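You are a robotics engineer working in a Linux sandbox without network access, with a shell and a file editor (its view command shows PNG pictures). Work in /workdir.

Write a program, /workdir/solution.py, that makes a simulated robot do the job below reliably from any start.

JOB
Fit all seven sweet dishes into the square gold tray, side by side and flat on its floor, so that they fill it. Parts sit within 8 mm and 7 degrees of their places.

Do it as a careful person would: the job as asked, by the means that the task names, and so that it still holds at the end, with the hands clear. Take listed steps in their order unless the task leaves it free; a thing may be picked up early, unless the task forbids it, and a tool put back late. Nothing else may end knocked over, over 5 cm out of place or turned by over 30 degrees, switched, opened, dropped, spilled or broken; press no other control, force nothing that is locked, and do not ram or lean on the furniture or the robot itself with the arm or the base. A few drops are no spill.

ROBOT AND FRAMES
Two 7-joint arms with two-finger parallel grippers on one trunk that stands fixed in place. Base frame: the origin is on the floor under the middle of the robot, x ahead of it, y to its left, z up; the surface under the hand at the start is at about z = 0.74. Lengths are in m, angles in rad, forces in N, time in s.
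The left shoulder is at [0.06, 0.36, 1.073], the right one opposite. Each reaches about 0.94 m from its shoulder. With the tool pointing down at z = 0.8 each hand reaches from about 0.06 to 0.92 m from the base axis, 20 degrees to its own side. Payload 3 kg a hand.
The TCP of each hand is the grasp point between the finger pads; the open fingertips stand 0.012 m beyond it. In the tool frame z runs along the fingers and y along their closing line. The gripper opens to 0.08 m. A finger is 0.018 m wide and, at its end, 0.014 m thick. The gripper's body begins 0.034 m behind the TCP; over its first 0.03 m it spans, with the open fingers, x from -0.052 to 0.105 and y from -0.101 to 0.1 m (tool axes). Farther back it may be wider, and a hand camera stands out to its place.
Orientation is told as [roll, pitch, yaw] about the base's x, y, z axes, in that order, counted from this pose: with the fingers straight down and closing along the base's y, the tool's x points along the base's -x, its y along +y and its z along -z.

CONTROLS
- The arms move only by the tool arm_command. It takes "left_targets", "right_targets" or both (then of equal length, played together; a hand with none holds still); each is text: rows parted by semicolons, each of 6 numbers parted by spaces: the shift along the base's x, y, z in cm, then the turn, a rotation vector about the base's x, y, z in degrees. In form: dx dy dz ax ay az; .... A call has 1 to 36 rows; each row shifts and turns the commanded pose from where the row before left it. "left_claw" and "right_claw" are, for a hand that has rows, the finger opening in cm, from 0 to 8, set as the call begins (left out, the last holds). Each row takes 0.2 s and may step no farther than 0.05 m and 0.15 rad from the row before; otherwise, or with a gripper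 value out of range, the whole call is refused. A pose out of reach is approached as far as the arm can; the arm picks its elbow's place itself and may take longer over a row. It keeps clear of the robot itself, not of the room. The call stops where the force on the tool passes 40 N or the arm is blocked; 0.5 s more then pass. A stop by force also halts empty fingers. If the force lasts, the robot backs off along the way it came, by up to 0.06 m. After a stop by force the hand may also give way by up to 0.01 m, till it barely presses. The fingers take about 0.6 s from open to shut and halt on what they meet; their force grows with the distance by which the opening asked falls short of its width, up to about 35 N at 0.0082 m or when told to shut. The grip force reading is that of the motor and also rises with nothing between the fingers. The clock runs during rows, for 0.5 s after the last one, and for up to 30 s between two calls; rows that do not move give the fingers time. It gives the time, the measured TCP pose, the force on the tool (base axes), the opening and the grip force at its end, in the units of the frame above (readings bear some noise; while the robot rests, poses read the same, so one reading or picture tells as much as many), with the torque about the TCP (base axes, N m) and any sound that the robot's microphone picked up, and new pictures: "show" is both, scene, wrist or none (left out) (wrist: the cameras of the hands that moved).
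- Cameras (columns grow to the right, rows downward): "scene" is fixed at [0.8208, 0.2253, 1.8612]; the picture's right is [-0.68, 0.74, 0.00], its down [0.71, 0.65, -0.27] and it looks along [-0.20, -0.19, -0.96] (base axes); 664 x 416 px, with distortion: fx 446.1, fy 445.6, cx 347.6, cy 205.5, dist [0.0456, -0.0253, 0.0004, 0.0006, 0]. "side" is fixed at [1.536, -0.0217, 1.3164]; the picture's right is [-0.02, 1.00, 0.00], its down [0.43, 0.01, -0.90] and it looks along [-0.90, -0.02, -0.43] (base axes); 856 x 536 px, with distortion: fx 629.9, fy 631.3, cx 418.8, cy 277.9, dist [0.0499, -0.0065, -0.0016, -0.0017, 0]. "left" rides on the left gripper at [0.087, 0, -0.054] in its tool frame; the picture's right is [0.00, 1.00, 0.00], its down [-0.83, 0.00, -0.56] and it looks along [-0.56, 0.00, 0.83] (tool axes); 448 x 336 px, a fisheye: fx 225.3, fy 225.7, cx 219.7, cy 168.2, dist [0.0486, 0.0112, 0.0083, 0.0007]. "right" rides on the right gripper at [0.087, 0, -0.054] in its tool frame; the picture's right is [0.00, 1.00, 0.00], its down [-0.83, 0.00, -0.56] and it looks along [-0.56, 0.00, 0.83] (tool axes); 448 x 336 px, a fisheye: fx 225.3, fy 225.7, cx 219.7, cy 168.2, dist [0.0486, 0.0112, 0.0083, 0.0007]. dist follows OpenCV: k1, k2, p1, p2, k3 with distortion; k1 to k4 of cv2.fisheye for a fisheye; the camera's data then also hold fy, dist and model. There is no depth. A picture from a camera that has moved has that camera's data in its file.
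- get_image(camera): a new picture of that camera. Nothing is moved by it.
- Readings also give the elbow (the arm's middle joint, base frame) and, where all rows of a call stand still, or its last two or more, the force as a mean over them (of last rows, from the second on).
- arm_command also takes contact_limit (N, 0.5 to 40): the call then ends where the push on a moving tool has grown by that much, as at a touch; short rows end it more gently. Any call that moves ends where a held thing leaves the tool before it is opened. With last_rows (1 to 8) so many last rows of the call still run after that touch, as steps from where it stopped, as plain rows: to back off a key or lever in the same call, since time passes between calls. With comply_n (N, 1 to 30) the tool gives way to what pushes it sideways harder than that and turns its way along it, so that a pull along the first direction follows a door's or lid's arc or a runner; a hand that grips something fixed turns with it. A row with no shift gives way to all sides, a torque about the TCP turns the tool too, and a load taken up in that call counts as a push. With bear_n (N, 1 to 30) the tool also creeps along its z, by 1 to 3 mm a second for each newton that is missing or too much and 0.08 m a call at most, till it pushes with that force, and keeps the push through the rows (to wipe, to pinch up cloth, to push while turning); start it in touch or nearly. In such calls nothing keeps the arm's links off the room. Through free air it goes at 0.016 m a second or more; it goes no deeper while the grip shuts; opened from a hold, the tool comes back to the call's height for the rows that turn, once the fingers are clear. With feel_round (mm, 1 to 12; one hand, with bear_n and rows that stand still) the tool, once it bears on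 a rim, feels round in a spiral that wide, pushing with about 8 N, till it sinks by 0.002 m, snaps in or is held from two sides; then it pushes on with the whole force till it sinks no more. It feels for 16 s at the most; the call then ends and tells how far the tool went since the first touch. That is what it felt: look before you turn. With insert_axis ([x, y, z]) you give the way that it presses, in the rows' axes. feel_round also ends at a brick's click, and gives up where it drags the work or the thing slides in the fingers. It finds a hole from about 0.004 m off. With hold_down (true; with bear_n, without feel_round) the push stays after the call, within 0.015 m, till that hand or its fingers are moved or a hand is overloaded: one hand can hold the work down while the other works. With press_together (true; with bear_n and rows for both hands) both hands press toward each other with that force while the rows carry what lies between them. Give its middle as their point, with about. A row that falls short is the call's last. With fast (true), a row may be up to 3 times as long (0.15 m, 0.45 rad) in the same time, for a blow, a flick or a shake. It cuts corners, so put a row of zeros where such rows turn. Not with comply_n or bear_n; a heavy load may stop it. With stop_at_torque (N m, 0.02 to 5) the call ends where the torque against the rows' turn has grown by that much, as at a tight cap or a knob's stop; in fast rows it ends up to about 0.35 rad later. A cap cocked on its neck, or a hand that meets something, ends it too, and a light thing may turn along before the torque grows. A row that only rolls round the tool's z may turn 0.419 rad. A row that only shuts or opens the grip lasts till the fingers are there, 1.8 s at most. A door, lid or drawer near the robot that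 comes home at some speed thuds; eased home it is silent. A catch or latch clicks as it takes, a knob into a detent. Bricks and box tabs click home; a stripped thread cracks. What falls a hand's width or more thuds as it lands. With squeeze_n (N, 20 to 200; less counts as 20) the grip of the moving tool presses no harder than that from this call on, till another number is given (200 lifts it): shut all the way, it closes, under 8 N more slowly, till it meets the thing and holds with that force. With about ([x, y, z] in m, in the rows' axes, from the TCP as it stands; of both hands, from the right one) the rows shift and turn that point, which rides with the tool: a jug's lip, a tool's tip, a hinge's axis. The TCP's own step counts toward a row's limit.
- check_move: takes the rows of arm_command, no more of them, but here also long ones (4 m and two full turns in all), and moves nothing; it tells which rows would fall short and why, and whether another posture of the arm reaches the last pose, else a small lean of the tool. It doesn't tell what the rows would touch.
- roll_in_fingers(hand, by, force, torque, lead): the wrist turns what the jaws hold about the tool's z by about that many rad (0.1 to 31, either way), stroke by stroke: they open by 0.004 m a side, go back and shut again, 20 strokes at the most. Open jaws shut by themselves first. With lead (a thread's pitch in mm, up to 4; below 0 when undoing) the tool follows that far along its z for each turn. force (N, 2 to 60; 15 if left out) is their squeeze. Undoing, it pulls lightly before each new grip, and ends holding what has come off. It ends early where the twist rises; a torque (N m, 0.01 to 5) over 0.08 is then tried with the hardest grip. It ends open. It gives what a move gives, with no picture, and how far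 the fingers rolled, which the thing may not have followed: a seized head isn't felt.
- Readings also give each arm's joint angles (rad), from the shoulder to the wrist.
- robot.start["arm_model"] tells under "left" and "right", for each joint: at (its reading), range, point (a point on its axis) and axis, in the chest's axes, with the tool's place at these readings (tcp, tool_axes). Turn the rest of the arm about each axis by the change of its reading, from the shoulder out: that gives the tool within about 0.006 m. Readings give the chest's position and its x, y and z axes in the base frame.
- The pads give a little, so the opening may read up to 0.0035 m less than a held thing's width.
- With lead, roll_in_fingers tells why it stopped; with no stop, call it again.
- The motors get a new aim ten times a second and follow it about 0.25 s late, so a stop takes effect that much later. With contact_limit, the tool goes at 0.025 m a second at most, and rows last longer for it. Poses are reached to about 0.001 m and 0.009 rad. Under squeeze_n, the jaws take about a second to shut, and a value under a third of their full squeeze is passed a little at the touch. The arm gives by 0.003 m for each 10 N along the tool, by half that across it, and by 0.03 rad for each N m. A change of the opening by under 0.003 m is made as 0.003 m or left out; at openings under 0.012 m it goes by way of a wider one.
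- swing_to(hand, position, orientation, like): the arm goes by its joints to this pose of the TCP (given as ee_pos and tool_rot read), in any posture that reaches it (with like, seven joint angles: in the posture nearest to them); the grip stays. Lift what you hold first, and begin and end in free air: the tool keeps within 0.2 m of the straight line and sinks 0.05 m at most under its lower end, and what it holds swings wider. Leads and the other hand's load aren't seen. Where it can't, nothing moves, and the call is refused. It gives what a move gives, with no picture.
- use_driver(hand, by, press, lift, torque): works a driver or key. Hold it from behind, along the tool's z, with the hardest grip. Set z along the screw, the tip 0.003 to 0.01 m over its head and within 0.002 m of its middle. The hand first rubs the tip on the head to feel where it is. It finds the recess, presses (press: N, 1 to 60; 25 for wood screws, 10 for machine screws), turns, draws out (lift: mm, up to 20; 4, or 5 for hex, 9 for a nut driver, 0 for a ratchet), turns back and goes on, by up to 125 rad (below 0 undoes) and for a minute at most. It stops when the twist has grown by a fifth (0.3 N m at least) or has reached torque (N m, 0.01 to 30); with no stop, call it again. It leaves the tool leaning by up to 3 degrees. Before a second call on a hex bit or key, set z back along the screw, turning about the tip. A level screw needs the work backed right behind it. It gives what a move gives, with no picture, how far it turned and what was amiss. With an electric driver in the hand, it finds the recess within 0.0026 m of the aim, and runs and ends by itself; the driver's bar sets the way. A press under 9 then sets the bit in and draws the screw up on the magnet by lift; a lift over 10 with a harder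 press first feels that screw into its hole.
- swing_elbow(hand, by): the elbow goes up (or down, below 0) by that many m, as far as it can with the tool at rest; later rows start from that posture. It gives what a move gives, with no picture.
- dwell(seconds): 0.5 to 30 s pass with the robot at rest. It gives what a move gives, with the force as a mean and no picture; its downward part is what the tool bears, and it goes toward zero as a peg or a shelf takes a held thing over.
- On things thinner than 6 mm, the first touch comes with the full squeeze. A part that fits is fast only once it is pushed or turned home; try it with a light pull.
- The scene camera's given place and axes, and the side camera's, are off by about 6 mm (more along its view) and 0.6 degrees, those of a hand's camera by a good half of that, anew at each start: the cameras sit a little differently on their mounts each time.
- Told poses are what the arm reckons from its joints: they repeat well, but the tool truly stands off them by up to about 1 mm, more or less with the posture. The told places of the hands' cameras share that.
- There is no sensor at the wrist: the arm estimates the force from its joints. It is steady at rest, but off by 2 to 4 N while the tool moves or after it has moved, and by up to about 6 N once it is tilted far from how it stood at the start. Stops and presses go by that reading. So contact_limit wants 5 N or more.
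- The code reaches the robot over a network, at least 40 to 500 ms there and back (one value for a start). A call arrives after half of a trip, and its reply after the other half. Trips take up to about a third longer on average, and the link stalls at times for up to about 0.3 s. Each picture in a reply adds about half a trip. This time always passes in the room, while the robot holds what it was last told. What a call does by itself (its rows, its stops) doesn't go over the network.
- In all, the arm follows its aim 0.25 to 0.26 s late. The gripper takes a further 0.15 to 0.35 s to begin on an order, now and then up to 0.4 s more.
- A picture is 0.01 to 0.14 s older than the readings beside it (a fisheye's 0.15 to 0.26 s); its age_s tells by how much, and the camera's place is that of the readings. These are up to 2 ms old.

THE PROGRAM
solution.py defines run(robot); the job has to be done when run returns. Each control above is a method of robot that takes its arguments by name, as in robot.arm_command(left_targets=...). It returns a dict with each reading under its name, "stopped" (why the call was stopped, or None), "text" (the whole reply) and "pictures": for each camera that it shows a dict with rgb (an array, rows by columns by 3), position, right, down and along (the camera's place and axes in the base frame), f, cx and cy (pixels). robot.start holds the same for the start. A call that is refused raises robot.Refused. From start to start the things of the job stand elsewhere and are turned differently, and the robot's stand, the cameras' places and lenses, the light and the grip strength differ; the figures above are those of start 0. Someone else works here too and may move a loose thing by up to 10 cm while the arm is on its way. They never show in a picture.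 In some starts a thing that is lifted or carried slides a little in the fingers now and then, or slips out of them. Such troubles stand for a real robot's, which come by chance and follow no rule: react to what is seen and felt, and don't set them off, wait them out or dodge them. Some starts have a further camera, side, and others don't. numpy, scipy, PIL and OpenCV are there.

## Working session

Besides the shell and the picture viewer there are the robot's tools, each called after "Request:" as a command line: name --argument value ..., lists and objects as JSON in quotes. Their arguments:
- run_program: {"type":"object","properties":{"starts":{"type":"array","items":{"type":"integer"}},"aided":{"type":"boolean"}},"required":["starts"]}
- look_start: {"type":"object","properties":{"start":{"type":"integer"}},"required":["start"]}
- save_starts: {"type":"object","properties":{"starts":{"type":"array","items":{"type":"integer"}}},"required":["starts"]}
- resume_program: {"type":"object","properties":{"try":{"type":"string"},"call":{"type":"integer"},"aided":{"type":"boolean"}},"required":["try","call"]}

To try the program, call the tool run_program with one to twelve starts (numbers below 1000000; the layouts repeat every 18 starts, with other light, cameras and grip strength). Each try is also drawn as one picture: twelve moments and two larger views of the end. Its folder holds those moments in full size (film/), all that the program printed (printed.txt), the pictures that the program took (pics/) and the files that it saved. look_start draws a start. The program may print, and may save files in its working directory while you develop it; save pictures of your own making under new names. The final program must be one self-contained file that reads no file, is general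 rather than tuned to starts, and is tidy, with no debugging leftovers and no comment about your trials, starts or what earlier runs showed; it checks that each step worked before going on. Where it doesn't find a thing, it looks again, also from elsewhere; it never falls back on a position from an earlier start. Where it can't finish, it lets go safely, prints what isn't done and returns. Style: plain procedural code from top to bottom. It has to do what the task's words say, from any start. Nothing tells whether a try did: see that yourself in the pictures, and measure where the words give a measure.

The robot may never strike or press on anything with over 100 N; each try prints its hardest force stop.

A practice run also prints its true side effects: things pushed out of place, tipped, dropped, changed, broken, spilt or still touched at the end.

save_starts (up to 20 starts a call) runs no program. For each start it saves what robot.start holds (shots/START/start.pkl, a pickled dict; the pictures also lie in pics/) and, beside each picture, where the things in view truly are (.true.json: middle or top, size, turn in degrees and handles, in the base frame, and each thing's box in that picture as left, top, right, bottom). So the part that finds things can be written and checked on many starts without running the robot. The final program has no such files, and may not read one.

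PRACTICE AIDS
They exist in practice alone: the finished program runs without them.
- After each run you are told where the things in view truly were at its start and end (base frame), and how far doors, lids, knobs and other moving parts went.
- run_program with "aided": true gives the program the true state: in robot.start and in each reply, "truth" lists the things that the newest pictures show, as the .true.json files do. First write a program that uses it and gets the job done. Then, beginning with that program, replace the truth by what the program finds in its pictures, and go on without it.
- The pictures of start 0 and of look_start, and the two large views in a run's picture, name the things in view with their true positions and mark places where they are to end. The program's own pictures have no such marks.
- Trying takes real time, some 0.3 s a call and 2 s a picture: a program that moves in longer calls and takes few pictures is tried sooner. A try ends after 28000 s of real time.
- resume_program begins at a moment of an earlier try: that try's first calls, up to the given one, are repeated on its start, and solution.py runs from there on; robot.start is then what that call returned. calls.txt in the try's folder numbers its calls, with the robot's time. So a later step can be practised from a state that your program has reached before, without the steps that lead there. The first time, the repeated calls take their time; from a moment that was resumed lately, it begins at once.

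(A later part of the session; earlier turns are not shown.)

```bash
cd /workdir; sed -n 1,480p dev/core.py
```

```text
"""Fit the seven sweet dishes, a tangram, into the square gold tray.

The hand cameras survey the table and are calibrated on the tray. Each dish is then taken by its
knob, measured in the fingers above the tray, and lowered into the middle of the room left for it.
Poses are 4 x 4 matrices in the base frame. A dish's origin is on its underside, below the knob.
"""
import itertools

import cv2
import numpy as np
from scipy.optimize import least_squares, minimize
from scipy.spatial.transform import Rotation

# ---------------------------------------------------------------- measures (m, rad)

TABLE_Z = 0.74
TRAY_HALF, TRAY_WALL, TRAY_HEIGHT, TRAY_FLOOR = 0.117, 0.004, 0.022, 0.008
DISH_HEIGHT, DISH_WALL, DISH_CORNER, DISH_PLAY = 0.025, 0.0036, 0.004, 0.001
KNOB, KNOB_Z, STEM_RADIUS, STEM_Z = 0.016, 0.046, 0.007, 0.005
UNIT = 0.055  # a quarter of the tangram's side
ROOT2 = np.sqrt(2)
CORNERS = {
    'large': [(-2, 0), (2, 0), (0, 2)],
    'medium': [(-ROOT2, 0), (ROOT2, 0), (0, ROOT2)],
    'small': [(-1, 0), (1, 0), (0, 1)],
    'square': [(0, 0), (ROOT2, 0), (ROOT2, ROOT2), (0, ROOT2)],
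    'slanted': [(0, 0), (2, 0), (3, 1), (1, 1)],
    'back-slanted': [(1, 0), (3, 0), (2, 1), (0, 1)],
}
SYMMETRY = {'large': 1, 'medium': 1, 'small': 1, 'square': 4, 'slanted': 2, 'back-slanted': 2, 'tray': 4}
# The tangram's square: kind, middle in UNITs from the tray's middle, turn in degrees.
SLOTS = [('large', -4 / 3, 0, -90), ('large', 0, 4 / 3, 180), ('medium', 4 / 3, -4 / 3, -135),
         ('slanted', -0.5, -1.5, 0), ('square', 1, 0, 45), ('small', 5 / 3, 1, 90), ('small', 0, -2 / 3, 0)]
SET = [kind for kind, *_ in SLOTS]

HANDS = ('left', 'right')
SHOULDER = {'left': np.array([0.06, 0.36, 1.073]), 'right': np.array([0.06, -0.36, 1.073])}
ARM_LENGTH, WRIST_BACK, WRIST_ASIDE = 0.716, 0.207, 0.088
SIDE = {'left': 1, 'right': -1}
OTHER_HAND = {'left': 'right', 'right': 'left'}
SPIN_MIDDLE, SPIN_RANGE = -np.pi / 4, 2.86  # of the last joint
DOWN = np.diag([-1.0, 1.0, -1.0, 1.0])
# Survey poses of the tool: x, y, z, pitch.
SURVEY = {
    'left': [(0.48, 0.44, 0.99, 0.25), (0.73, 0.44, 0.98, 0), (0.73, 0.16, 0.98, 0), (0.48, 0.16, 0.99, 0.25)],
    'right': [(0.48, -0.31, 0.99, 0.25), (0.73, -0.31, 0.98, 0), (0.73, -0.08, 0.98, 0), (0.48, -0.08, 0.99, 0.25)],
}
# The underside of the gripper's body and of its camera, in the tool frame.
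HAND_POINTS = np.array([(x, y, -0.034) for x in (-0.035, 0, 0.035) for y in np.linspace(-0.1, 0.1, 9)]
                       + [(x, y, -0.034) for x in (-0.052, 0.06, 0.085, 0.105) for y in (-0.025, 0, 0.025)])
# The body, the camera and the two open fingers, as boxes in the tool frame.
HAND_BOXES = np.array([[(-0.035, -0.101, -0.13), (0.035, 0.101, -0.034)],
                       [(-0.052, -0.025, -0.13), (0.105, 0.025, -0.034)],
                       [(-0.009, 0.016, -0.034), (0.009, 0.034, 0.012)],
                       [(-0.009, -0.034, -0.034), (0.009, -0.016, 0.012)]])
OPENING_CM = 3.2
CARRY = TRAY_FLOOR + KNOB_Z + KNOB / 2 + 0.018  # a carried dish's underside, over the table


# ---------------------------------------------------------------- geometry

def pose_at(position=(0, 0, 0), turn=(0, 0, 0)):
    pose = np.eye(4)
    pose[:3, :3] = Rotation.from_rotvec(turn).as_matrix()
    pose[:3, 3] = position
    return pose


def flat_pose(x, y, z, yaw):
    return pose_at((x, y, z), (0, 0, yaw))


def raised(pose, by):
    return pose_at((0, 0, by)) @ pose


def at_level(pose, z):
    return raised(pose, z - pose[2, 3])


def inverse(pose):
    return np.linalg.inv(pose)


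def apply(pose, points):
    return points @ pose[:3, :3].T + pose[:3, 3]


def turn_of(pose):
    return Rotation.from_matrix(pose[:3, :3]).as_rotvec()


def yaw_of(pose):
    return np.arctan2(-pose[0, 1], pose[1, 1])


def tilt_of(pose):
    return np.arccos(np.clip(pose[2, 2], -1, 1))


def wrap(angle, period=2 * np.pi):
    return (angle + period / 2) % period - period / 2


def apart(a, b):
    """The distance and the angle between two poses."""
    return np.linalg.norm(a[:3, 3] - b[:3, 3]), np.linalg.norm(turn_of(inverse(a) @ b))


def at_height(points, z):
    return np.column_stack([points, np.full(len(points), z)])


def outward(polygon):
    along = np.roll(polygon, -1, 0) - polygon
    return along[:, ::-1] * (1, -1) / np.linalg.norm(along, axis=1, keepdims=True)


def inset(polygon, by):
    after = outward(polygon)
    before = np.roll(after, 1, 0)
    return polygon - by * (before + after) / (1 + (before * after).sum(1, keepdims=True))


def rounded(polygon):
    angles = np.arctan2(*outward(polygon).T[::-1])
    points = []
    for centre, before, after in zip(inset(polygon, DISH_CORNER), np.roll(angles, 1), angles):
        arc = before + np.linspace(0, 1, 4) * wrap(after - before)
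        points.append(centre + DISH_CORNER * np.column_stack([np.cos(arc), np.sin(arc)]))
    return np.vstack(points)


def distance_outside(points, polygon):
    """How far each point lies outside a convex polygon; below zero within it."""
    normals = outward(polygon)
    return (points @ normals.T - (polygon * normals).sum(1)).max(1)


SQUARE = np.array([(-1.0, -1.0), (1.0, -1.0), (1.0, 1.0), (-1.0, 1.0)])
OUTLINE = {kind: inset((corners - np.mean(corners, 0)) * UNIT, DISH_PLAY) for kind, corners in CORNERS.items()}
OUTLINE['tray'] = SQUARE * TRAY_HALF
FOOT = {kind: rounded(polygon) for kind, polygon in OUTLINE.items()}


def footprint(kind, pose):
    return apply(pose, at_height(FOOT[kind], 0))[:, :2]


def underside(kind, pose):
    """The heights of a dish's lowest and highest corners."""
    heights = apply(pose, at_height(FOOT[kind], 0))[:, 2]
    return np.array([heights.min(), heights.max()])


def gap_between(a, b):
    """The clear distance between two convex polygons; below zero where they overlap."""
    return max(((q @ outward(p).T).min(0) - (p * outward(p)).sum(1)).max() for p, q in ((a, b), (b, a)))


OUTER, INNER, BASE, STEM = range(4)  # a rim's two edges, the lower edge of its wall, the round foot of the knob's stem


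def edge_model(kind):
    """Points on a thing's edges, each with the level direction that leads away from the gold."""
    polygon, normals = OUTLINE[kind], outward(OUTLINE[kind])
    height, wall = (TRAY_HEIGHT, TRAY_WALL) if kind == 'tray' else (DISH_HEIGHT, DISH_WALL)
    bend = np.arccos((normals * np.roll(normals, 1, 0)).sum(1))
    margin = 0.001 + 0.005 * np.tan(bend / 2)
    rows = []
    for side, (a, b, normal) in enumerate(zip(polygon, np.roll(polygon, -1, 0), normals)):
        length = np.linalg.norm(b - a)
        first, last = margin[side], length - margin[(side + 1) % len(polygon)]
        for s in np.linspace(first, last, int((last - first) / 0.003)):
            point = a + (b - a) * s / length
            rows.append((*(point + 0.0002 * normal), height, *normal, 0, side, OUTER))
            rows.append((*(point - wall * normal), height, *-normal, 0, side, INNER))
            if kind == 'tray':
                rows.append((*(point - 0.0007 * normal), 0.0005, *normal, 0, side, BASE))
    if kind == 'square':
        for angle in np.linspace(0, 2 * np.pi, 36, endpoint=False):
            normal = np.array([np.cos(angle), np.sin(angle)])
            rows.append((*(STEM_RADIUS * normal), STEM_Z, *normal, 0, len(polygon), STEM))
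    rows = np.array(rows)
    return {'point': rows[:, :3], 'fall': rows[:, 3:6], 'side': rows[:, 6], 'role': rows[:, 7]}


EDGES = {kind: edge_model(kind) for kind in OUTLINE}


# ---------------------------------------------------------------- cameras

def to_pixels(view, local):
    """The pixels of points given in the camera's own frame."""
    k = view['dist']
    if view['fisheye']:
        radius = np.hypot(local[..., 0], local[..., 1]) + 1e-12
        angle = np.minimum(np.arctan2(radius, local[..., 2]), 1.5)
        a2 = angle * angle
        xy = local[..., :2] * (angle * (1 + a2 * (k[0] + a2 * (k[1] + a2 * (k[2] + a2 * k[3])))) / radius)[..., None]
    else:
        x, y = local[..., 0] / local[..., 2], local[..., 1] / local[..., 2]
        r2 = np.minimum(x * x + y * y, 1.5)
        gain = 1 + r2 * (k[0] + r2 * (k[1] + r2 * k[4]))
        xy = np.stack([x * gain + 2 * k[2] * x * y + k[3] * (r2 + 2 * x * x),
                       y * gain + 2 * k[3] * x * y + k[2] * (r2 + 2 * y * y)], -1)
    return xy * view['focal'] + view['centre']


def project(view, points):
    return to_pixels(view, (points - view['pose'][:3, 3]) @ view['pose'][:3, :3])


def sample(image, pixels, mode=cv2.INTER_LINEAR):
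    """The image's values at an array of pixels; NaN where it shows nothing."""
    grid = pixels.reshape(len(pixels), -1, 2).astype(np.float32)
    values = cv2.remap(image, grid, None, mode, borderMode=cv2.BORDER_CONSTANT, borderValue=(np.nan,) * 3)
    return values.reshape(pixels.shape[:-1] + image.shape[2:])


def blank_out(view, points):
    """Mark as unseen what lies behind these points of the tool's frame."""
    pixels = project(view, apply(view['tool'], np.array(points))).round().astype(np.int32)
    mask = cv2.fillConvexPoly(np.zeros(view['image'].shape[:2], np.uint8), cv2.convexHull(pixels), 1)
    view['image'][cv2.dilate(mask, np.ones((3, 3), np.uint8)) > 0] = np.nan


def blank_out_hand(view):
    """Mark the gripper's body, the fingers and the lens's dark corners as unseen."""
    rows, columns = np.indices(view['image'].shape[:2])
    body = project(view, apply(view['tool'], np.array([(0.022, y, -0.0335) for y in np.linspace(-0.13, 0.13, 15)])))
    view['image'][rows > np.interp(columns, *body.T) - 1.5] = np.nan
    view['image'][np.hypot(columns - view['centre'][0], rows - view['centre'][1]) > 1.15 * view['focal'][0]] = np.nan
    for sign in (-1, 1):
        pad, back = sign * (view['width'] / 2 - 0.0005), sign * (view['width'] / 2 + 0.014)
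        blank_out(view, list(itertools.product((-0.01, 0.01), (pad, back), (-0.012, 0.013))))
        blank_out(view, [(x, y + sign * dy, z) for x in (-0.012, 0.012) for y in (pad, back)
                         for dy, z in ((0.002, 0.002), (0.016, -0.018), (0.016, -0.036))])


def aim_view(job, view):
    """Give a view its camera's calibrated place, and the picture with the table's grey as white."""
    mount = job['mount'].get(view['camera'], np.zeros(6))
    view['pose'] = view['told'] @ pose_at(mount[:3], mount[3:])
    rgb = view['rgb'].astype(np.float32)
    pixels = rgb[::4, ::4].reshape(-1, 3)
    pixels = pixels[pixels.max(1) > np.percentile(pixels.max(1), 20)]
    colourfulness = np.ptp(pixels, axis=1) / (pixels.max(1) + 1)
    white = np.median(pixels[colourfulness <= np.percentile(colourfulness, 25)], 0)
    view['image'] = rgb / np.maximum(white, 1)
    if view['camera'] in HANDS:
        blank_out_hand(view)
    return view


def look(job, camera):
    picture = job['robot'].get_image(camera=camera)['pictures'][camera]
    told = np.eye(4)
    told[:3, :3] = Rotation.from_matrix(np.column_stack([picture[k] for k in ('right', 'down', 'along')])).as_matrix()
    told[:3, 3] = picture['position']
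    view = {'camera': camera, 'told': told, 'rgb': picture['rgb'], 'dist': picture['dist'],
            'fisheye': picture['model'] == 'fisheye', 'focal': np.array([picture['f'], picture['fy']]),
            'centre': np.array([picture['cx'], picture['cy']])}
    if camera in HANDS:
        view.update(tool=tool_pose(job, camera), width=job['reading'][camera + '_width'])
    return aim_view(job, view)


# ---------------------------------------------------------------- finding outlines

CELL = 0.002


def plane_points(plane, half, cell):
    x, y = np.meshgrid(np.arange(-half[0], half[0], cell), np.arange(-half[1], half[1], cell))
    return apply(plane, np.stack([x, y, np.zeros_like(x)], -1))


def goldness(image):
    return (image @ (0.5, 0.5, -1.0) / np.sqrt(image.mean(-1) + 0.1)).astype(np.float32)


def gold_map(views, plane, half):
    """How golden each cell of a plane looks, from the views that see it best; NaN where none does."""
    points = plane_points(plane, half, CELL)
    total, weights = np.zeros(points.shape[:2]), np.zeros(points.shape[:2])
    for view in views:
        gold = sample(goldness(view['image']), project(view, points))
        rays = view['pose'][:3, 3] - points
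        weight = np.isfinite(gold) * (rays @ plane[:3, 2] / np.linalg.norm(rays, axis=-1) ** 2) ** 8
        total += weight * np.nan_to_num(gold)
        weights += weight
    return (total / np.where(weights > 0, weights, np.nan)).astype(np.float32)


def running_sums(gold, direction, border):
    """Sums along lines of the evidence for a rim that faces this way: for a step, and for a ridge."""
    rows, columns = gold.shape
    size = int(np.hypot(rows, columns)) + 4
    c, s = np.cos(direction), np.sin(direction)
    warp = np.array([[c, -s, (columns - (c - s) * size) / 2], [s, c, (rows - (s + c) * size) / 2]])
    turned = cv2.warpAffine(gold, warp, (size, size), flags=cv2.INTER_LINEAR | cv2.WARP_INVERSE_MAP, borderValue=np.nan)
    turned = (turned + np.roll(turned, 1, 0) + np.roll(turned, -1, 0)) / 3
    outside = np.nan_to_num(np.clip((turned - np.roll(turned, -3, 1)) / 0.10, -0.5, 1), nan=0.3)
    inside = np.nan_to_num(np.clip((turned - np.roll(turned, 3, 1)) / 0.06, -0.5, 1), nan=0.3)
    warp[:, 2] += border
    return [cv2.warpAffine(np.cumsum(evidence, 0), warp, (columns + 2 * border, rows + 2 * border),
                           borderMode=cv2.BORDER_REPLICATE) for evidence in (outside, (outside + inside) / 2)]


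def find_outlines(views, kinds, plane, half, count):
    """The likeliest poses, best first, of things of these kinds whose rims lie in the plane."""
    gold = gold_map(views, plane, half)
    rows, columns = gold.shape
    border = int(1.5 * TRAY_HALF / CELL)
    best = {kind: np.full(gold.shape, -1, np.float32) for kind in kinds}
    best_yaw = {kind: np.zeros(gold.shape) for kind in kinds}
    for base in np.radians(np.arange(0, 45, 3)):  # all sides run at multiples of 45 degrees
        sums = [running_sums(gold, base + eighth * np.pi / 4, border) for eighth in range(8)]
        for kind in kinds:
            rim = inset(OUTLINE[kind], DISH_WALL / 2)
            for yaw in base + np.arange(8 // SYMMETRY[kind]) * np.pi / 4:
                corners = apply(flat_pose(0, 0, 0, yaw), at_height(rim, 0))[:, :2] / CELL
                sides = []
                for a, b, normal in zip(corners, np.roll(corners, -1, 0), outward(corners)):
                    eighth = round((np.arctan2(normal[1], normal[0]) - base) / (np.pi / 4)) % 8
                    image = sums[eighth][kind not in ('square', 'tray')]
                    length = np.linalg.norm(b - a)
                    ends = [cv2.getRectSubPix(image, (columns, rows),
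                                              a + (b - a) * s / length + border + ((columns - 1) / 2, (rows - 1) / 2))
                            for s in (3.5, length - 3.5)]
                    sides.append((ends[1] - ends[0]) / np.float32(length - 7))
                score = (np.mean(sides, 0) + np.min(sides, 0)) / 2
                best_yaw[kind][score > best[kind]] = yaw
                np.maximum(best[kind], score, out=best[kind])
    found = []
    for kind in kinds:
        height = EDGES[kind]['point'][0, 2]
        for _ in range(count):
            row, column = np.unravel_index(best[kind].argmax(), gold.shape)
            x, y = np.array([column, row]) * CELL - half
            pose = plane @ flat_pose(x, y, -height, best_yaw[kind][row, column])
            found.append({'kind': kind, 'pose': pose, 'likeness': float(best[kind][row, column])})
            best[kind][max(row - 6, 0):row + 7, max(column - 6, 0):column + 7] = -1
    return sorted(found, key=lambda thing: -thing['likeness'])


HEADINGS = 16


def edge_distances(view, kind, others):
    """Per heading, each pixel's distance from an edge where gold falls off that way and no known rim runs."""
    image = cv2.GaussianBlur(view['image'], (0, 0), 0.7)
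    gold = 0.6 * np.log(image[..., 0] + 0.1) if kind == 'square' else goldness(image)
    fall = -np.nan_to_num(np.gradient(gold))
    edge = (np.hypot(*fall) > 0.03).astype(np.uint8)
    for other in others:
        for pixel in project(view, apply(other['pose'], EDGES[other['kind']]['point'])).round().astype(int).tolist():
            cv2.circle(edge, pixel, 2, 0, -1)
    turns = np.abs(wrap(np.arctan2(*fall) - 2 * np.pi / HEADINGS * np.arange(HEADINGS)[:, None, None]))
    distances = [cv2.distanceTransform(1 - edge * (turn < 0.3), cv2.DIST_L2, 3) for turn in turns]
    return np.where(np.isfinite(gold), distances, np.float32(np.nan))


def rim_scores(kind, turns, middles, views, distances, leeway):
    """How near the rim's inner edge comes to edges in the pictures, for many poses at once."""
    polygon = inset(OUTLINE[kind], DISH_WALL)
    rim = np.float32(at_height(np.linspace(polygon, np.roll(polygon, -1, 0), 7, axis=1)[:, 1:-1].reshape(-1, 2), 0))
    axes = np.float32(turns.as_matrix())
    total, count = np.zeros((2, len(axes), len(polygon)), np.float32)
    for view, distance in zip(views, distances):
        rays = np.float32(view['pose'][:3, 3] - middles)
        facing = np.flatnonzero((rays * axes[:, :, 2]).sum(1) > 0.35 * np.linalg.norm(rays, axis=1))
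        local = (rim @ axes[facing].transpose(0, 2, 1) - rays[facing, None]) @ np.float32(view['pose'][:3, :3])
        x, y = to_pixels(view, local).reshape(len(facing), len(polygon), 5, 2).transpose(3, 0, 1, 2)
        inward = np.arctan2(x[..., :1] - x[..., -1:], y[..., -1:] - y[..., :1])
        offsets = distance[(inward * HEADINGS / (2 * np.pi)).round().astype(int) % HEADINGS,
                           (y + 0.5).astype(int).clip(0, distance.shape[1] - 1),
                           (x + 0.5).astype(int).clip(0, distance.shape[2] - 1)]
        total[facing] += np.nan_to_num((1 - offsets / leeway).clip(0)).sum(2)
        count[facing] += np.isfinite(offsets).sum(2)
    sides = total / (count + 2)
    return sides.mean(1) + sides.min(1)


def tumbled_poses(views, kind, others, place, count=300000):
    """Likely poses of a dish that leans or lies near a place on the table: many guesses, refined in rounds."""
    random = np.random.default_rng(len(views))
    distances = [edge_distances(view, kind, others) for view in views]
    turns = Rotation.from_euler('ZYZ', random.random((count, 3)) * (2 * np.pi, 1.7, 2 * np.pi))
    corners = np.vstack([at_height(OUTLINE[kind], z) for z in (-DISH_HEIGHT, 0)])
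    heights = place[2] - (turns.as_matrix()[:, 2] @ corners.T).min(1) + 0.03 * random.random(count) ** 2
    middles = np.column_stack([random.normal(place[:2], 0.06, (count, 2)), heights])
    scores = rim_scores(kind, turns, middles, views, distances, 16)
    for keep, leeway in np.repeat([(3000, 12), (1500, 9), (800, 7), (400, 5), (200, 4), (100, 3)], 2, 0):
        parents = np.repeat(np.argsort(-scores)[:keep], 12)
        shake = random.normal(size=(len(parents), 6)) * leeway * np.repeat((0.0004, 0.008), 3)
        shake[::12] = 0
        turns, middles = Rotation.from_rotvec(shake[:, 3:]) * turns[parents], middles[parents] + shake[:, :3]
        scores = rim_scores(kind, turns, middles, views, distances, leeway)
        best = 12 * np.arange(keep) + scores.reshape(keep, 12).argmax(1)
        turns, middles, scores = turns[best], middles[best], scores[best]
    return [pose_at(middles[i], turns.as_rotvec()[i]) @ pose_at((0, 0, -DISH_HEIGHT)) for i in np.argsort(-scores)[:25]]


# ---------------------------------------------------------------- fitting rims to pictures

def blocked(points, eye, polygon, low, high):
    """Which of the lines of sight from the points to the eye pass through an upright prism."""
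    normals = np.vstack([at_height(outward(polygon), 0), (0, 0, -1), (0, 0, 1)])
    offsets = np.append((polygon * outward(polygon)).sum(1), (-low, high))
    rate = (eye - points) @ normals.T + 1e-12
    crossing = (offsets - points @ normals.T) / rate
    return np.where(rate < 0, crossing, 0).max(1).clip(0) < np.where(rate > 0, crossing, 1).min(1).clip(max=1)


def hidden(points, eye, thing, others):
    """Which points of a thing its own knob or another dish hides."""
    result = np.zeros(len(points), bool)
    for dish in [thing] + [other for other in others if other is not thing]:
        if dish['kind'] == 'tray' or np.linalg.norm(dish['pose'][:2, 3] - thing['pose'][:2, 3]) > 0.32:
            continue
        into = inverse(dish['pose'])
        local, local_eye = apply(into, points), apply(into, eye)
        result |= blocked(local, local_eye, SQUARE * (KNOB / 2 + 0.002), KNOB_Z - 0.010, KNOB_Z + 0.010)
        result |= blocked(local, local_eye, SQUARE * 0.005, 0, KNOB_Z)
        if dish is not thing:
            result |= blocked(local, local_eye, inset(OUTLINE[dish['kind']], -0.0005), 0, DISH_HEIGHT + 0.0005)
    return result


def visible_edges(thing, view, others):
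    """The points of a thing's edges that should show in a view, with the colour channels that show each."""
    edges, pose, eye = EDGES[thing['kind']], thing['pose'], view['pose'][:3, 3]
    points, fall, role = apply(pose, edges['point']), edges['fall'] @ pose[:3, :3].T, edges['role']
    rays = eye - points
    rise = np.maximum(rays @ pose[:3, 2], 1e-6)
    facing = (rays * fall).sum(1) / rise  # above zero where the wall below the edge is seen
    slant = np.linalg.norm(rays, axis=1) / rise
    silhouette = (role == OUTER) & (facing < 0.05)
    close_by = np.linalg.norm(rays, axis=1) < 0.19
    use = (np.abs(facing) < 1.5) & (slant < np.where(role == STEM, 1.6, 3)) | silhouette & close_by & (slant < 6)
    use &= ~hidden(points, eye, thing, others)
    for tray in (other for other in others if other['kind'] == 'tray' and thing['kind'] != 'tray'):
        behind = points - rays * ((points[:, 2] - tray['pose'][2, 3] - TRAY_HEIGHT) / rays[:, 2])[:, None]
        use &= ~silhouette | (np.abs(apply(inverse(tray['pose']), behind)[:, :2]).max(1) > TRAY_HALF + 0.004)
    gains = np.tile((1.0, 0, 0, 0), (len(points), 1))
    if thing['kind'] == 'square':
        gains[~silhouette] = (0, 0.3, 1.5, 0)
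        gains[role == STEM] = (0, 0, 0, 1)
    if thing['kind'] == 'tray':  # seen at a glancing angle, its polished wall mirrors the table
        gains[role == INNER] = (0, 1, 0, 0)
        use &= np.select([role == OUTER, role == BASE], [facing < 0.35, facing > 0.3], np.abs(facing - 0.25) < 0.75)
    return points[use], fall[use], gains[use], edges['side'][use]


def colour_channels(strips):
    """Measures in which gold exceeds what lies beside it: yellowness, brightness, hue and redness."""
    red, green, blue = np.moveaxis(strips, 2, 0)
    light = np.nanmean(strips, axis=(1, 2))[:, None] + 0.15
    return np.stack([((red + green) / 2 - blue) / light, (red - 0.4 * green) / light,
                     (red - green) / (np.abs(red - blue) + 0.02), (red - 1.3 * green) / light], 2)


def measure_edges(thing, view, others, reach):
    """For each visible edge point: its offset in pixels to the nearest fitting edge, and that one's strength."""
    points, fall, gains, side = visible_edges(thing, view, others)
    if not len(points):
        return None
    pixels = project(view, points)
    slopes = np.stack([(project(view, points + 1e-5 * axis) - pixels) / 1e-5 for axis in np.eye(3)], 2)
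    along = np.einsum('nij,nj->ni', slopes, np.cross(thing['pose'][:3, 2], fall))
    along /= np.linalg.norm(along, axis=1, keepdims=True)
    across = along[:, ::-1] * (1, -1)
    across *= np.sign(np.einsum('ni,nij,nj->n', across, slopes, fall))[:, None]
    steps = np.arange(-reach - 1, reach + 1.1, 0.5)
    strip = sample(view['image'], pixels[:, None, None] + steps[:, None, None] * across[:, None, None]
                   + np.arange(-2, 3)[:, None] * along[:, None, None], cv2.INTER_CUBIC).mean(2)
    seen = np.isfinite(strip[:, len(steps) // 2 - 4:len(steps) // 2 + 5]).all((1, 2))
    if not seen.any():
```

```bash
cd /workdir; sed -n 480,960p dev/core.py
```

```text
    if not seen.any():
        return None
    strip, rows = strip[seen], np.arange(seen.sum())
    profile = colour_channels(strip) * gains[seen, None]
    drop = np.nan_to_num(profile[:, :-2] - profile[:, 2:]).max(2)
    before, middle, after = drop[:, :-2], drop[:, 1:-1], drop[:, 2:]
    peaks = np.where((middle >= before) & (middle > after), middle.clip(0), 0)
    k = (np.sqrt(peaks) * np.exp(-0.5 * (steps[2:-2] / reach) ** 2)).argmax(1)
    bend = np.minimum(before - 2 * middle + after, -1e-9)[rows, k]
    offset = steps[2:-2][k] + (0.25 * (before - after)[rows, k] / bend).clip(-0.5, 0.5)
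    return {'point': points[seen], 'offset': offset, 'strength': peaks[rows, k], 'side': side[seen],
            'gradient': np.einsum('ni,nij->nj', across, slopes)[seen], 'pixel': pixels[seen], 'across': across[seen]}


def motion_slopes(edges, frame):
    """How each edge's offset changes as its point shifts along, and turns about, a frame's axes."""
    gradient, axes = edges['gradient'], frame[:3, :3]
    return np.hstack([gradient @ axes, np.cross(edges['point'] - frame[:3, 3], gradient) @ axes])


def fit(job, things, views, play, reaches, others, frame=None, calibrate=False):
    """Move things by about `play` till their rims lie on the edges: each in its own axes, or as one in a frame's.

    To calibrate, the cameras may move too: on their mounts, and in each view by what the arm misjudges.
    """
    starts = [thing['pose'] for thing in things]
    frames = starts if frame is None else [frame]
    plays = [play] * len(frames) + ([MOUNT_PLAY] * len(HANDS) + [ARM_PLAY] * len(views) if calibrate else [])
    sigma, state = np.ravel(plays), np.zeros((len(plays), 6))
    mounts, strays = np.split(state[len(frames):], [len(HANDS)])
    if calibrate:
        mounts[:] = [job['mount'][hand] for hand in HANDS]
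    for reach in reaches:
        normal, pull = np.diag(sigma ** -2.0), -state.ravel() / sigma ** 2
        for (i, thing), (j, view) in itertools.product(enumerate(things), enumerate(views)):
            edges, blocks = measure_edges(thing, view, others, reach), [i % len(frames)]
            if edges is None:
                continue
            slopes = motion_slopes(edges, frames[blocks[0]] @ pose_at(state[blocks[0], :3]))
            if calibrate:
                slopes = np.hstack([slopes] + 2 * [-motion_slopes(edges, view['pose'])])
                blocks += [len(frames) + HANDS.index(view['camera']), len(frames) + len(HANDS) + j]
            index = (6 * np.array(blocks)[:, None] + np.arange(6)).ravel()
            weight = (edges['strength'] / 0.05).clip(0, 1) ** 2 / (1 + (4 * edges['offset'] / reach) ** 2)
            normal[np.ix_(index, index)] += slopes.T @ (slopes * weight[:, None])
            pull[index] += slopes.T @ (weight * edges['offset'])
        state += np.linalg.solve(normal, pull).reshape(-1, 6)
        for thing, start, (base, change) in zip(things, starts, itertools.cycle(zip(frames, state))):
            thing['pose'] = base @ pose_at(change[:3], change[3:]) @ inverse(base) @ start
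        job['mount'].update(zip(HANDS, mounts))
        for view, stray in zip(views, strays):
            view['pose'] = view['told'] @ pose_at(*np.split(job['mount'][view['camera']] + stray, 2))


def support(thing, views, others):
    """How well the pictures bear a pose out, from 0 to 1, and on how many edge points that rests."""
    sides, hits = [np.zeros(0)], [np.zeros(0, bool)]
    for view in views:
        edges = measure_edges(thing, view, others, 4)
        if edges is not None:
            leeway = 1 + 0.0003 * np.linalg.norm(edges['gradient'], axis=1)
            sides.append(edges['side'])
            hits.append((np.abs(edges['offset']) < leeway) & (edges['strength'] > 0.015))
    sides, hits = np.concatenate(sides), np.concatenate(hits)
    if len(hits) < 20:
        return 0.0, len(hits)
    shares = [(hits[sides == side].sum() + 5 * hits.mean()) / ((sides == side).sum() + 5) for side in set(sides)]
    return float((hits.mean() + min(shares)) / 2), len(hits)


FIXED = 1e-6
SLIDING = np.array([0.01, 0.01, FIXED, FIXED, FIXED, 0.1])  # flat on what it stands on
RESTING = np.array([0.0006, 0.0006, FIXED, FIXED, FIXED, 0.008])
FREE = np.array([0.01, 0.01, 0.01, 0.2, 0.2, 0.1])
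IN_FINGERS = np.array([0.002, 0.0003, 0.002, 0.008, 0.025, 0.008])
MOUNT_PLAY = np.repeat((0.005, 0.01), 3)
ARM_PLAY = np.repeat((0.0005, 0.001), 3)
WIDE, NARROW = (10, 10, 7, 5, 3, 2, 2), (4, 3, 2, 2)
SURE = 0.6


def best_fit(job, kind, poses, views, play, reaches, others, frame=None, least_points=0):
    """Fit a thing from each of these poses; gives the result that the views bear out best."""
    things = [{'kind': kind, 'pose': pose} for pose in poses]
    for thing in things:
        fit(job, [thing], views, play, reaches, others, frame)
        thing['support'], thing['points'] = support(thing, views, others)
    return max((thing for thing in things if thing['points'] >= least_points),
               key=lambda thing: thing['support'], default={'support': 0, 'points': 0})


# ---------------------------------------------------------------- moving

def tool_pose(job, hand):
    pose = np.eye(4)
    pose[:3, :3] = Rotation.from_euler('xyz', job['reading'][hand + '_tool_rot']).as_matrix()
    pose[:3, 3] = job['reading'][hand + '_ee_pos']
    return pose @ DOWN


def tool_down(position, yaw=0.0, pitch=0.0):
    return flat_pose(*position, yaw) @ pose_at(turn=(0, pitch, 0)) @ DOWN


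def bearing(hand, pose):
    """The direction from the shoulder to a pose."""
    away = pose[:3, 3] - SHOULDER[hand]
    return np.arctan2(away[1], away[0])


def spin(hand, pose):
    """About how far the tool is turned from where the last joint's mid-range would put it."""
    return wrap(yaw_of(pose) - bearing(hand, pose) - SIDE[hand] * SPIN_MIDDLE)


def stretch(hand, pose):
    """The distance from the shoulder to the wrist at a pose of the tool."""
    away = apply(pose, np.array([0, 0, -WRIST_BACK])) - SHOULDER[hand]
    along = away @ pose[:3, 2]
    return np.hypot(along, np.sqrt(away @ away - along ** 2) - WRIST_ASIDE)


def posture(job, hand, goal):
    """Joint angles for a pose of the tool, with the elbow up and a little inward, away from the room's walls."""
    start = job['robot'].start
    model = start['arm_model'][hand]
    tool = pose_at(model['tcp'], Rotation.from_matrix(np.transpose(model['tool_axes'])).as_rotvec())

    def errors(angles):
        pose = pose_at(start['chest position'])
        for change, point, axis in zip(angles - model['at'], np.array(model['point']), np.array(model['axis'])):
            pose = pose @ pose_at(point, axis * change) @ pose_at(-point)
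        error = inverse(goal) @ pose @ tool
        return [*error[:3, 3], *turn_of(error), 0.01 * (angles[2] + 0.25 * np.tanh(3 * angles[1]))]

    low, high = np.transpose(model['range']) + [[0.05], [-0.05]]
    guess = [-SIDE[hand] * bearing(hand, goal), 0.3, 0, 2, 0, 0.9, SPIN_MIDDLE + SIDE[hand] * spin(hand, goal)]
    return least_squares(errors, np.clip(guess, low + 0.01, high - 0.01), bounds=(low, high)).x


def rows_between(hand, start, goal, step, turn_step):
    """Rows along the straight line, turning the way round that the last joint allows, and the pose they end at.

    The robot takes rows in hundredths, so each row makes up for the rounding of those before it.
    """
    twist = spin(hand, goal) + bearing(hand, goal) - spin(hand, start) - bearing(hand, start)
    lean = turn_of(flat_pose(0, 0, 0, -twist) @ goal @ inverse(start))
    shift = goal[:3, 3] - start[:3, 3]
    count = int(max(np.linalg.norm(shift) / step, (abs(twist) + np.linalg.norm(lean)) / turn_step)) + 1
    rows, pose = [], start
    for part in np.arange(1, count + 1) / count:
        turn = turn_of(flat_pose(0, 0, 0, twist * part) @ pose_at(turn=lean * part) @ start @ inverse(pose))
        row = np.round([*(100 * (start[:3, 3] + shift * part - pose[:3, 3])), *np.degrees(turn)], 2)
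        pose = pose_at(pose[:3, 3] + row[:3] / 100, turn_of(pose_at(turn=np.radians(row[3:])) @ pose))
        rows.append(' '.join(f'{value:.2f}' for value in row))
    return rows, pose


def can_follow(job, hand, poses):
    """Whether the arm can go through these poses from where it stands."""
    poses = [job['aim'][hand]] + poses
    rows = [row for a, b in zip(poses, poses[1:]) for row in rows_between(hand, a, b, 0.3, 1.0)[0]]
    try:
        return 'fall short' not in job['robot'].check_move(**{hand + '_targets': ';'.join(rows)})['text']
    except job['robot'].Refused:
        return False


STILL = '0 0 0 0 0 0'


def play_rows(job, hand, rows, **options):
    """Tells whether the rows ran to their end; if not, the robot goes on from where the tool stands."""
    for first in range(0, len(rows), 36):
        job['reading'] = job['robot'].arm_command(**{hand + '_targets': ';'.join(rows[first:first + 36])}, **options)
        if job['reading']['stopped'] or 'out of reach' in job['reading']['text']:
            job['aim'][hand] = tool_pose(job, hand)
            return False
    return True


def move(job, hand, goal, step=0.04, **options):
    """Go straight to a pose and come to rest; tells whether the tool got there."""
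    rows, aim = rows_between(hand, job['aim'][hand], goal, step, 0.14)
    if not play_rows(job, hand, rows + [STILL] * 2, **options):
        return False
    error = inverse(aim) @ tool_pose(job, hand)
    job['aim'][hand] = aim @ pose_at(error[:3, 3] / 4, turn_of(error) / 4)  # wears off what a stop left over
    return np.linalg.norm(error[:3, 3]) < 0.004 and np.linalg.norm(turn_of(error)) < 0.04


def creep(job, hand, goal, step=0.002):
    """Go slowly to a pose, and stop at a touch."""
    return move(job, hand, goal, step, contact_limit=8)


def set_fingers(job, hand, opening_cm):
    play_rows(job, hand, [STILL], **{hand + '_claw': opening_cm})


def holds_knob(job, hand):
    return KNOB - 0.004 < job['reading'][hand + '_width'] < KNOB * ROOT2 + 0.001


def travel_height(job):
    return job['table'] + CARRY + KNOB_Z + 0.03


def rise(job, hand, height):
    pose = job['aim'][hand]
    return pose[2, 3] > height - 0.005 or move(job, hand, at_level(pose, height))


def swing(job, hand, goal):
    """Take an empty hand to a pose by the joints, so that the elbow ends where it should."""
    angles = Rotation.from_matrix((goal @ DOWN)[:3, :3]).as_euler('xyz')
    try:
        job['reading'] = job['robot'].swing_to(hand=hand, position=goal[:3, 3].tolist(), orientation=angles.tolist(),
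                                               like=posture(job, hand, goal).tolist())
    except job['robot'].Refused:
        return move(job, hand, goal)
    there = not job['reading']['stopped'] and apart(tool_pose(job, hand), goal)[0] < 0.004
    job['aim'][hand] = goal if there else tool_pose(job, hand)
    return there


def parking_pose(job, hand):
    return tool_down((0.41, job['middle'] + 0.42 * SIDE[hand], TABLE_Z + 0.22))


def park(job, hand):
    if apart(job['aim'][hand], parking_pose(job, hand))[0] > 0.01:
        rise(job, hand, travel_height(job))
        swing(job, hand, parking_pose(job, hand))


def travel(job, hand, goal):
    """Take a hand to a pose, above all things on the way, with the other hand out of the way."""
    park(job, OTHER_HAND[hand])
    above = at_level(goal, max(goal[2, 3], travel_height(job)))
    return (rise(job, hand, travel_height(job)) and (move if job['held'] else swing)(job, hand, above)
            and move(job, hand, goal))


# ---------------------------------------------------------------- surveying

TABLE_HALF = (0.38, 0.68)


def table_plane(job, height):
    return pose_at((0.6, 0.04, job['table'] + height))


def family(dish):
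    return dish['kind'].replace('back-', '')


def others_than(job, thing):
    """The other things whose places are known."""
    return [other for other in [job['tray']] + job['dishes'] if other is not thing and not other['lost']]


def near_views(thing, views):
    return [view for view in views if np.linalg.norm(view['pose'][:2, 3] - thing['pose'][:2, 3]) < 0.36]


def clearance(thing, others):
    """The least distance, seen from above, between a thing and any of the others."""
    foot = footprint(thing['kind'], thing['pose'])
    return min((gap_between(foot, footprint(other['kind'], other['pose'])) for other in others), default=1.0)


def sweep(job, yaw):
    """Views of the whole table from both hands."""
    views = []
    for hand in HANDS:
        for x, y, z, pitch in SURVEY[hand]:
            travel(job, hand, tool_down((x, y, z), yaw, pitch))
            views.append(look(job, hand))
    return views


def circle_tray(job):
    """Views of the tray with each hand turned various ways; they tell how the cameras sit on the hands."""
    views = []
    for hand in HANDS[::-1]:
        middle = job['tray']['pose'][:3, 3]
        for yaw, height, pitch in ((-1.3, 0.19, 0.15), (0.0, 0.15, 0.3), (1.3, 0.19, 0.15)):
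            travel(job, hand, tool_down(middle + (0, 0, height), bearing(hand, job['tray']['pose']) + yaw, pitch))
            views.append(look(job, hand))
    return views


def find_dishes(job, views):
    """The dishes that stand on the table, the surest first, no more of a kind than the set has."""
    found = [dish for dish in find_outlines(views, list(CORNERS), table_plane(job, DISH_HEIGHT), TABLE_HALF, 4)
             if dish['likeness'] > 0.3 and clearance(dish, [job['tray']]) > -0.004]
    for dish in found:
        nearby = near_views(dish, views)
        dish.update(best_fit(job, dish['kind'], [dish['pose']], nearby, SLIDING, NARROW * 2, [job['tray']]))
    wanted, dishes = list(SET), []
    for dish in sorted(found, key=lambda dish: -dish['support'] - dish['likeness']):
        if dish['support'] > 0.5 and family(dish) in wanted and clearance(dish, dishes) > -0.004:
            wanted.remove(family(dish))
            dishes.append({**dish, 'lost': False, 'seated': False, 'stuck': False, 'tries': 0, 'failed': []})
    return dishes


def find_obstacles(job, views):
    """Places where every view shows something other than the table at the height of the gripper's body."""
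    points = plane_points(table_plane(job, 0.09), (0.5, 0.8), 0.01)
    golds = np.array([sample(goldness(view['image']), project(view, points)) for view in views])
    solid = np.isfinite(golds).any(0) & (np.nan_to_num(golds, nan=1).min(0) > 0.12)
    solid = cv2.morphologyEx(solid.astype(np.uint8), cv2.MORPH_CLOSE, np.ones((3, 3), np.uint8))
    solid = cv2.morphologyEx(solid, cv2.MORPH_OPEN, np.ones((7, 7), np.uint8))
    places = points[solid > cv2.erode(solid, np.ones((3, 3), np.uint8))][:, :2]
    return places[distance_outside(places, footprint('tray', job['tray']['pose'])) > 0.04]


def survey(job, yaw):
    """Find the tray, the seven dishes and what stands in the way; tells whether all were found."""
    job.update(table=TABLE_Z, mount={hand: np.zeros(6) for hand in HANDS}, dishes=[])
    views = sweep(job, yaw)
    tray = find_outlines(views, ['tray'], table_plane(job, TRAY_HEIGHT), TABLE_HALF, 1)[0]
    if tray['likeness'] < 0.4:
        return False
    job['tray'] = tray = {**tray, 'lost': False}
    job['middle'] = np.clip(tray['pose'][1, 3], -0.1, 0.12)
    views += circle_tray(job)
    play = np.array([0.01, 0.01, 0.001, FIXED, FIXED, 0.1])
    fit(job, [tray], near_views(tray, views), play, (14, 14) + WIDE, [], calibrate=True)
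    job['table'] = tray['pose'][2, 3]
    views = [aim_view(job, view) for view in views]
    job['dishes'] = find_dishes(job, views)
    things = [tray] + job['dishes']
    fit(job, things, views, play * (1, 1, 0.2, 1, 1, 1), NARROW, things, calibrate=True)
    job['table'] = tray['pose'][2, 3]
    job['obstacles'] = find_obstacles(job, views + [look(job, 'scene')])
    feet = np.vstack([footprint(thing['kind'], thing['pose']) for thing in things])
    job['area'] = feet.min(0), feet.max(0)
    return len(job['dishes']) == len(SLOTS) and support(tray, near_views(tray, views), things)[0] > 0.75


# ---------------------------------------------------------------- keeping track

def confirm(job, thing, views, play, reaches):
    """Measure a thing anew from its last pose: True if it is there, False if not, None if the views can't tell."""
    others = others_than(job, thing)
    should_show = support(thing, views, others)[1] >= 40
    best = best_fit(job, thing['kind'], [thing['pose']], views, play, reaches, others)
    if should_show and best['support'] < 0.85:  # a rim has several edges, and the fit may have taken the wrong one
        poses = [best['pose'] @ pose_at((x, y, 0)) for x, y in itertools.product((-0.0025, 0, 0.0025), repeat=2)]
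        beside = best_fit(job, thing['kind'], poses, views, play, NARROW[1:], others)
        best = beside if beside['support'] > best['support'] + 0.1 else best
    if best['support'] > SURE:
        thing['pose'] = best['pose']
        return True
    return False if should_show and best['support'] < 0.4 else None


def lose(thing):
    thing.update(lost=True, seated=False)


def shift_tray(job, pose):
    """Take a new pose for the tray; the dishes in it go along."""
    for dish in job['dishes']:
        if dish['seated']:
            dish['pose'] = pose @ inverse(job['tray']['pose']) @ dish['pose']
    job['tray']['pose'] = pose


def fit_tray(job, pose, views, play, reaches):
    """Fit the tray and the dishes in it as one piece, from a pose; with the support for the whole and for each dish."""
    things = [job['tray']] + [dish for dish in job['dishes'] if dish['seated']]
    group = [{**thing, 'pose': pose @ inverse(job['tray']['pose']) @ thing['pose']} for thing in things]
    around = group + [dish for dish in job['dishes'] if not dish['seated'] and not dish['lost']]
    fit(job, group, views, play, reaches, around, pose)
    scores, counts = np.transpose([support(thing, views, around) for thing in group])
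    return {'pose': group[0]['pose'], 'support': scores @ counts / max(counts.sum(), 1), 'points': counts.sum(),
            'dishes': list(zip(things, scores))[1:]}


def watch_tray(job, views):
    """Measure the tray and the dishes in it anew; tells whether none of them is missed."""
    seen = fit_tray(job, job['tray']['pose'], views, RESTING, NARROW)
    if seen['points'] >= 40 and seen['support'] < 0.4:
        print('The tray is no longer seen where it was.')
        lose(job['tray'])
        return False
    if seen['support'] > SURE:
        shift_tray(job, seen['pose'])
    doubted = [dish for dish, score in seen['dishes'] if score < 0.8]
    missed = [dish for dish in doubted if confirm(job, dish, views, RESTING, NARROW) is False]
    for dish in missed:
        print(f"The {dish['kind']} dish is no longer seen in its place in the tray.")
        lose(dish)
    return not missed


def ground_at(job, place):
    """The height of the table at a place, or of the tray's floor."""
    in_tray = np.abs(apply(inverse(job['tray']['pose']), place)[:2]).max() < TRAY_HALF
    return job['table'] + TRAY_FLOOR * in_tray


def levelled(job, pose):
    """The pose that a dish comes to if it settles flat on what lies below it."""
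    return flat_pose(*pose[:2, 3], ground_at(job, pose[:3, 3]), yaw_of(pose))


def stands(job, dish):
    """Whether a dish's whole underside is down on the table or the tray's floor."""
    low, high = underside(dish['kind'], dish['pose']) - ground_at(job, dish['pose'][:3, 3])
    return low < 0.004 and high < 0.007 and high - low < 0.01


def is_in_slot(job, dish):
    error = inverse(job['tray']['pose'] @ dish['slot']) @ dish['pose']
    return (stands(job, dish) and np.linalg.norm(apply(error, np.array([0, 0, DISH_HEIGHT]))[:2]) < 0.006
            and abs(wrap(yaw_of(error), 2 * np.pi / SYMMETRY[dish['kind']])) < 0.07)


def views_of(job, place, height, turns, back=0.0):
    """Views of a place, turned by these angles from straight outward: from the hand at work, else the nearer.

    With `back`, the hand stands that far off and sees the place more from the side.
    """
    held = job['held']
    hand = held['hand'] if held else min(HANDS, key=lambda hand: np.linalg.norm(SHOULDER[hand][:2] - place[:2]))
    views = []
    for yaw in bearing(hand, pose_at(place)) + SIDE[hand] * np.array(turns):
        away = place[:2] - back * np.array([np.cos(yaw), np.sin(yaw)]) - SHOULDER[hand][:2]
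        spot = SHOULDER[hand][:2] + away * np.clip(np.linalg.norm(away), 0.36, 0.74) / np.linalg.norm(away)
        spot[1] = np.clip(spot[1], job['area'][0][1] + 0.1 + back / 2, job['area'][1][1])
        travel(job, hand, tool_down((*spot, job['table'] + height), yaw, 0.15 - 4 * back))
        views.append(look(job, hand))
        if held:
            body = np.vstack([at_height(1.1 * FOOT[held['kind']], z) for z in (0, DISH_HEIGHT)])
            blank_out(views[-1], apply(held['grip'], body))
    return views


def refind_tray(job, views, place):
    """Look for the tray in views of the area round a place."""
    poses = [job['tray']['pose']]
    for found in find_outlines(views, ['tray'], pose_at((*place[:2], job['table'] + TRAY_HEIGHT)), (0.3, 0.3), 3):
        turn = yaw_of(inverse(poses[0]) @ found['pose'])
        poses.append(found['pose'] @ flat_pose(0, 0, 0, wrap(turn, np.pi / 2) - turn))
    fits = [fit_tray(job, pose, views, SLIDING, reaches) for pose in poses for reaches in (NARROW, WIDE)]
    best = max(fits, key=lambda seen: seen['support'] * (seen['points'] >= 200))
    if best['support'] < SURE or best['points'] < 200:
        return False
    shift_tray(job, best['pose'])
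    job['tray']['lost'] = False
    return True


def refind_dish(job, dish, views, place, tumbled):
    """Look for a dish in views of the area round a place: standing flat or, if asked, lying any way."""
    kind, others = dish['kind'], others_than(job, dish)
    dishes = [other for other in others if other is not job['tray']]
    found = [{**dish, 'pose': pose} for pose in (levelled(job, dish['pose']), job['tray']['pose'] @ dish['slot'])]
    for level in (job['table'], job['table'] + TRAY_FLOOR):
        found += find_outlines(views, [kind], pose_at((*place[:2], level + DISH_HEIGHT)), (0.22, 0.22), 4)
    poses = [thing['pose'] for thing in found if stands(job, thing) and clearance(thing, dishes) > -0.006]
    best = best_fit(job, kind, poses, views, SLIDING, WIDE, others, least_points=80)
    poses = [best['pose']] if best['points'] else []
    if tumbled and best['support'] < 0.9:
        poses += tumbled_poses(views, kind, others, (*place[:2], job['table']))
    tilted = best_fit(job, kind, poses, views, FREE, NARROW * 2, others, least_points=120)
    if (tilted['support'] > max(best['support'], 0.7) and not stands(job, tilted)
            and -0.004 < underside(kind, tilted['pose'])[0] - job['table'] < 0.04
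            and all(apart(tilted['pose'], other['pose'])[0] > 0.02 for other in dishes)):
        print(f"The {kind} dish doesn't stand flat: it is tilted by {np.degrees(tilt_of(tilted['pose'])):.0f} degrees.")
        best = tilted
    if best['support'] < SURE:
        return False
    dish.update(pose=best['pose'], lost=False)
    dish['seated'] = is_in_slot(job, dish)
    return True
```

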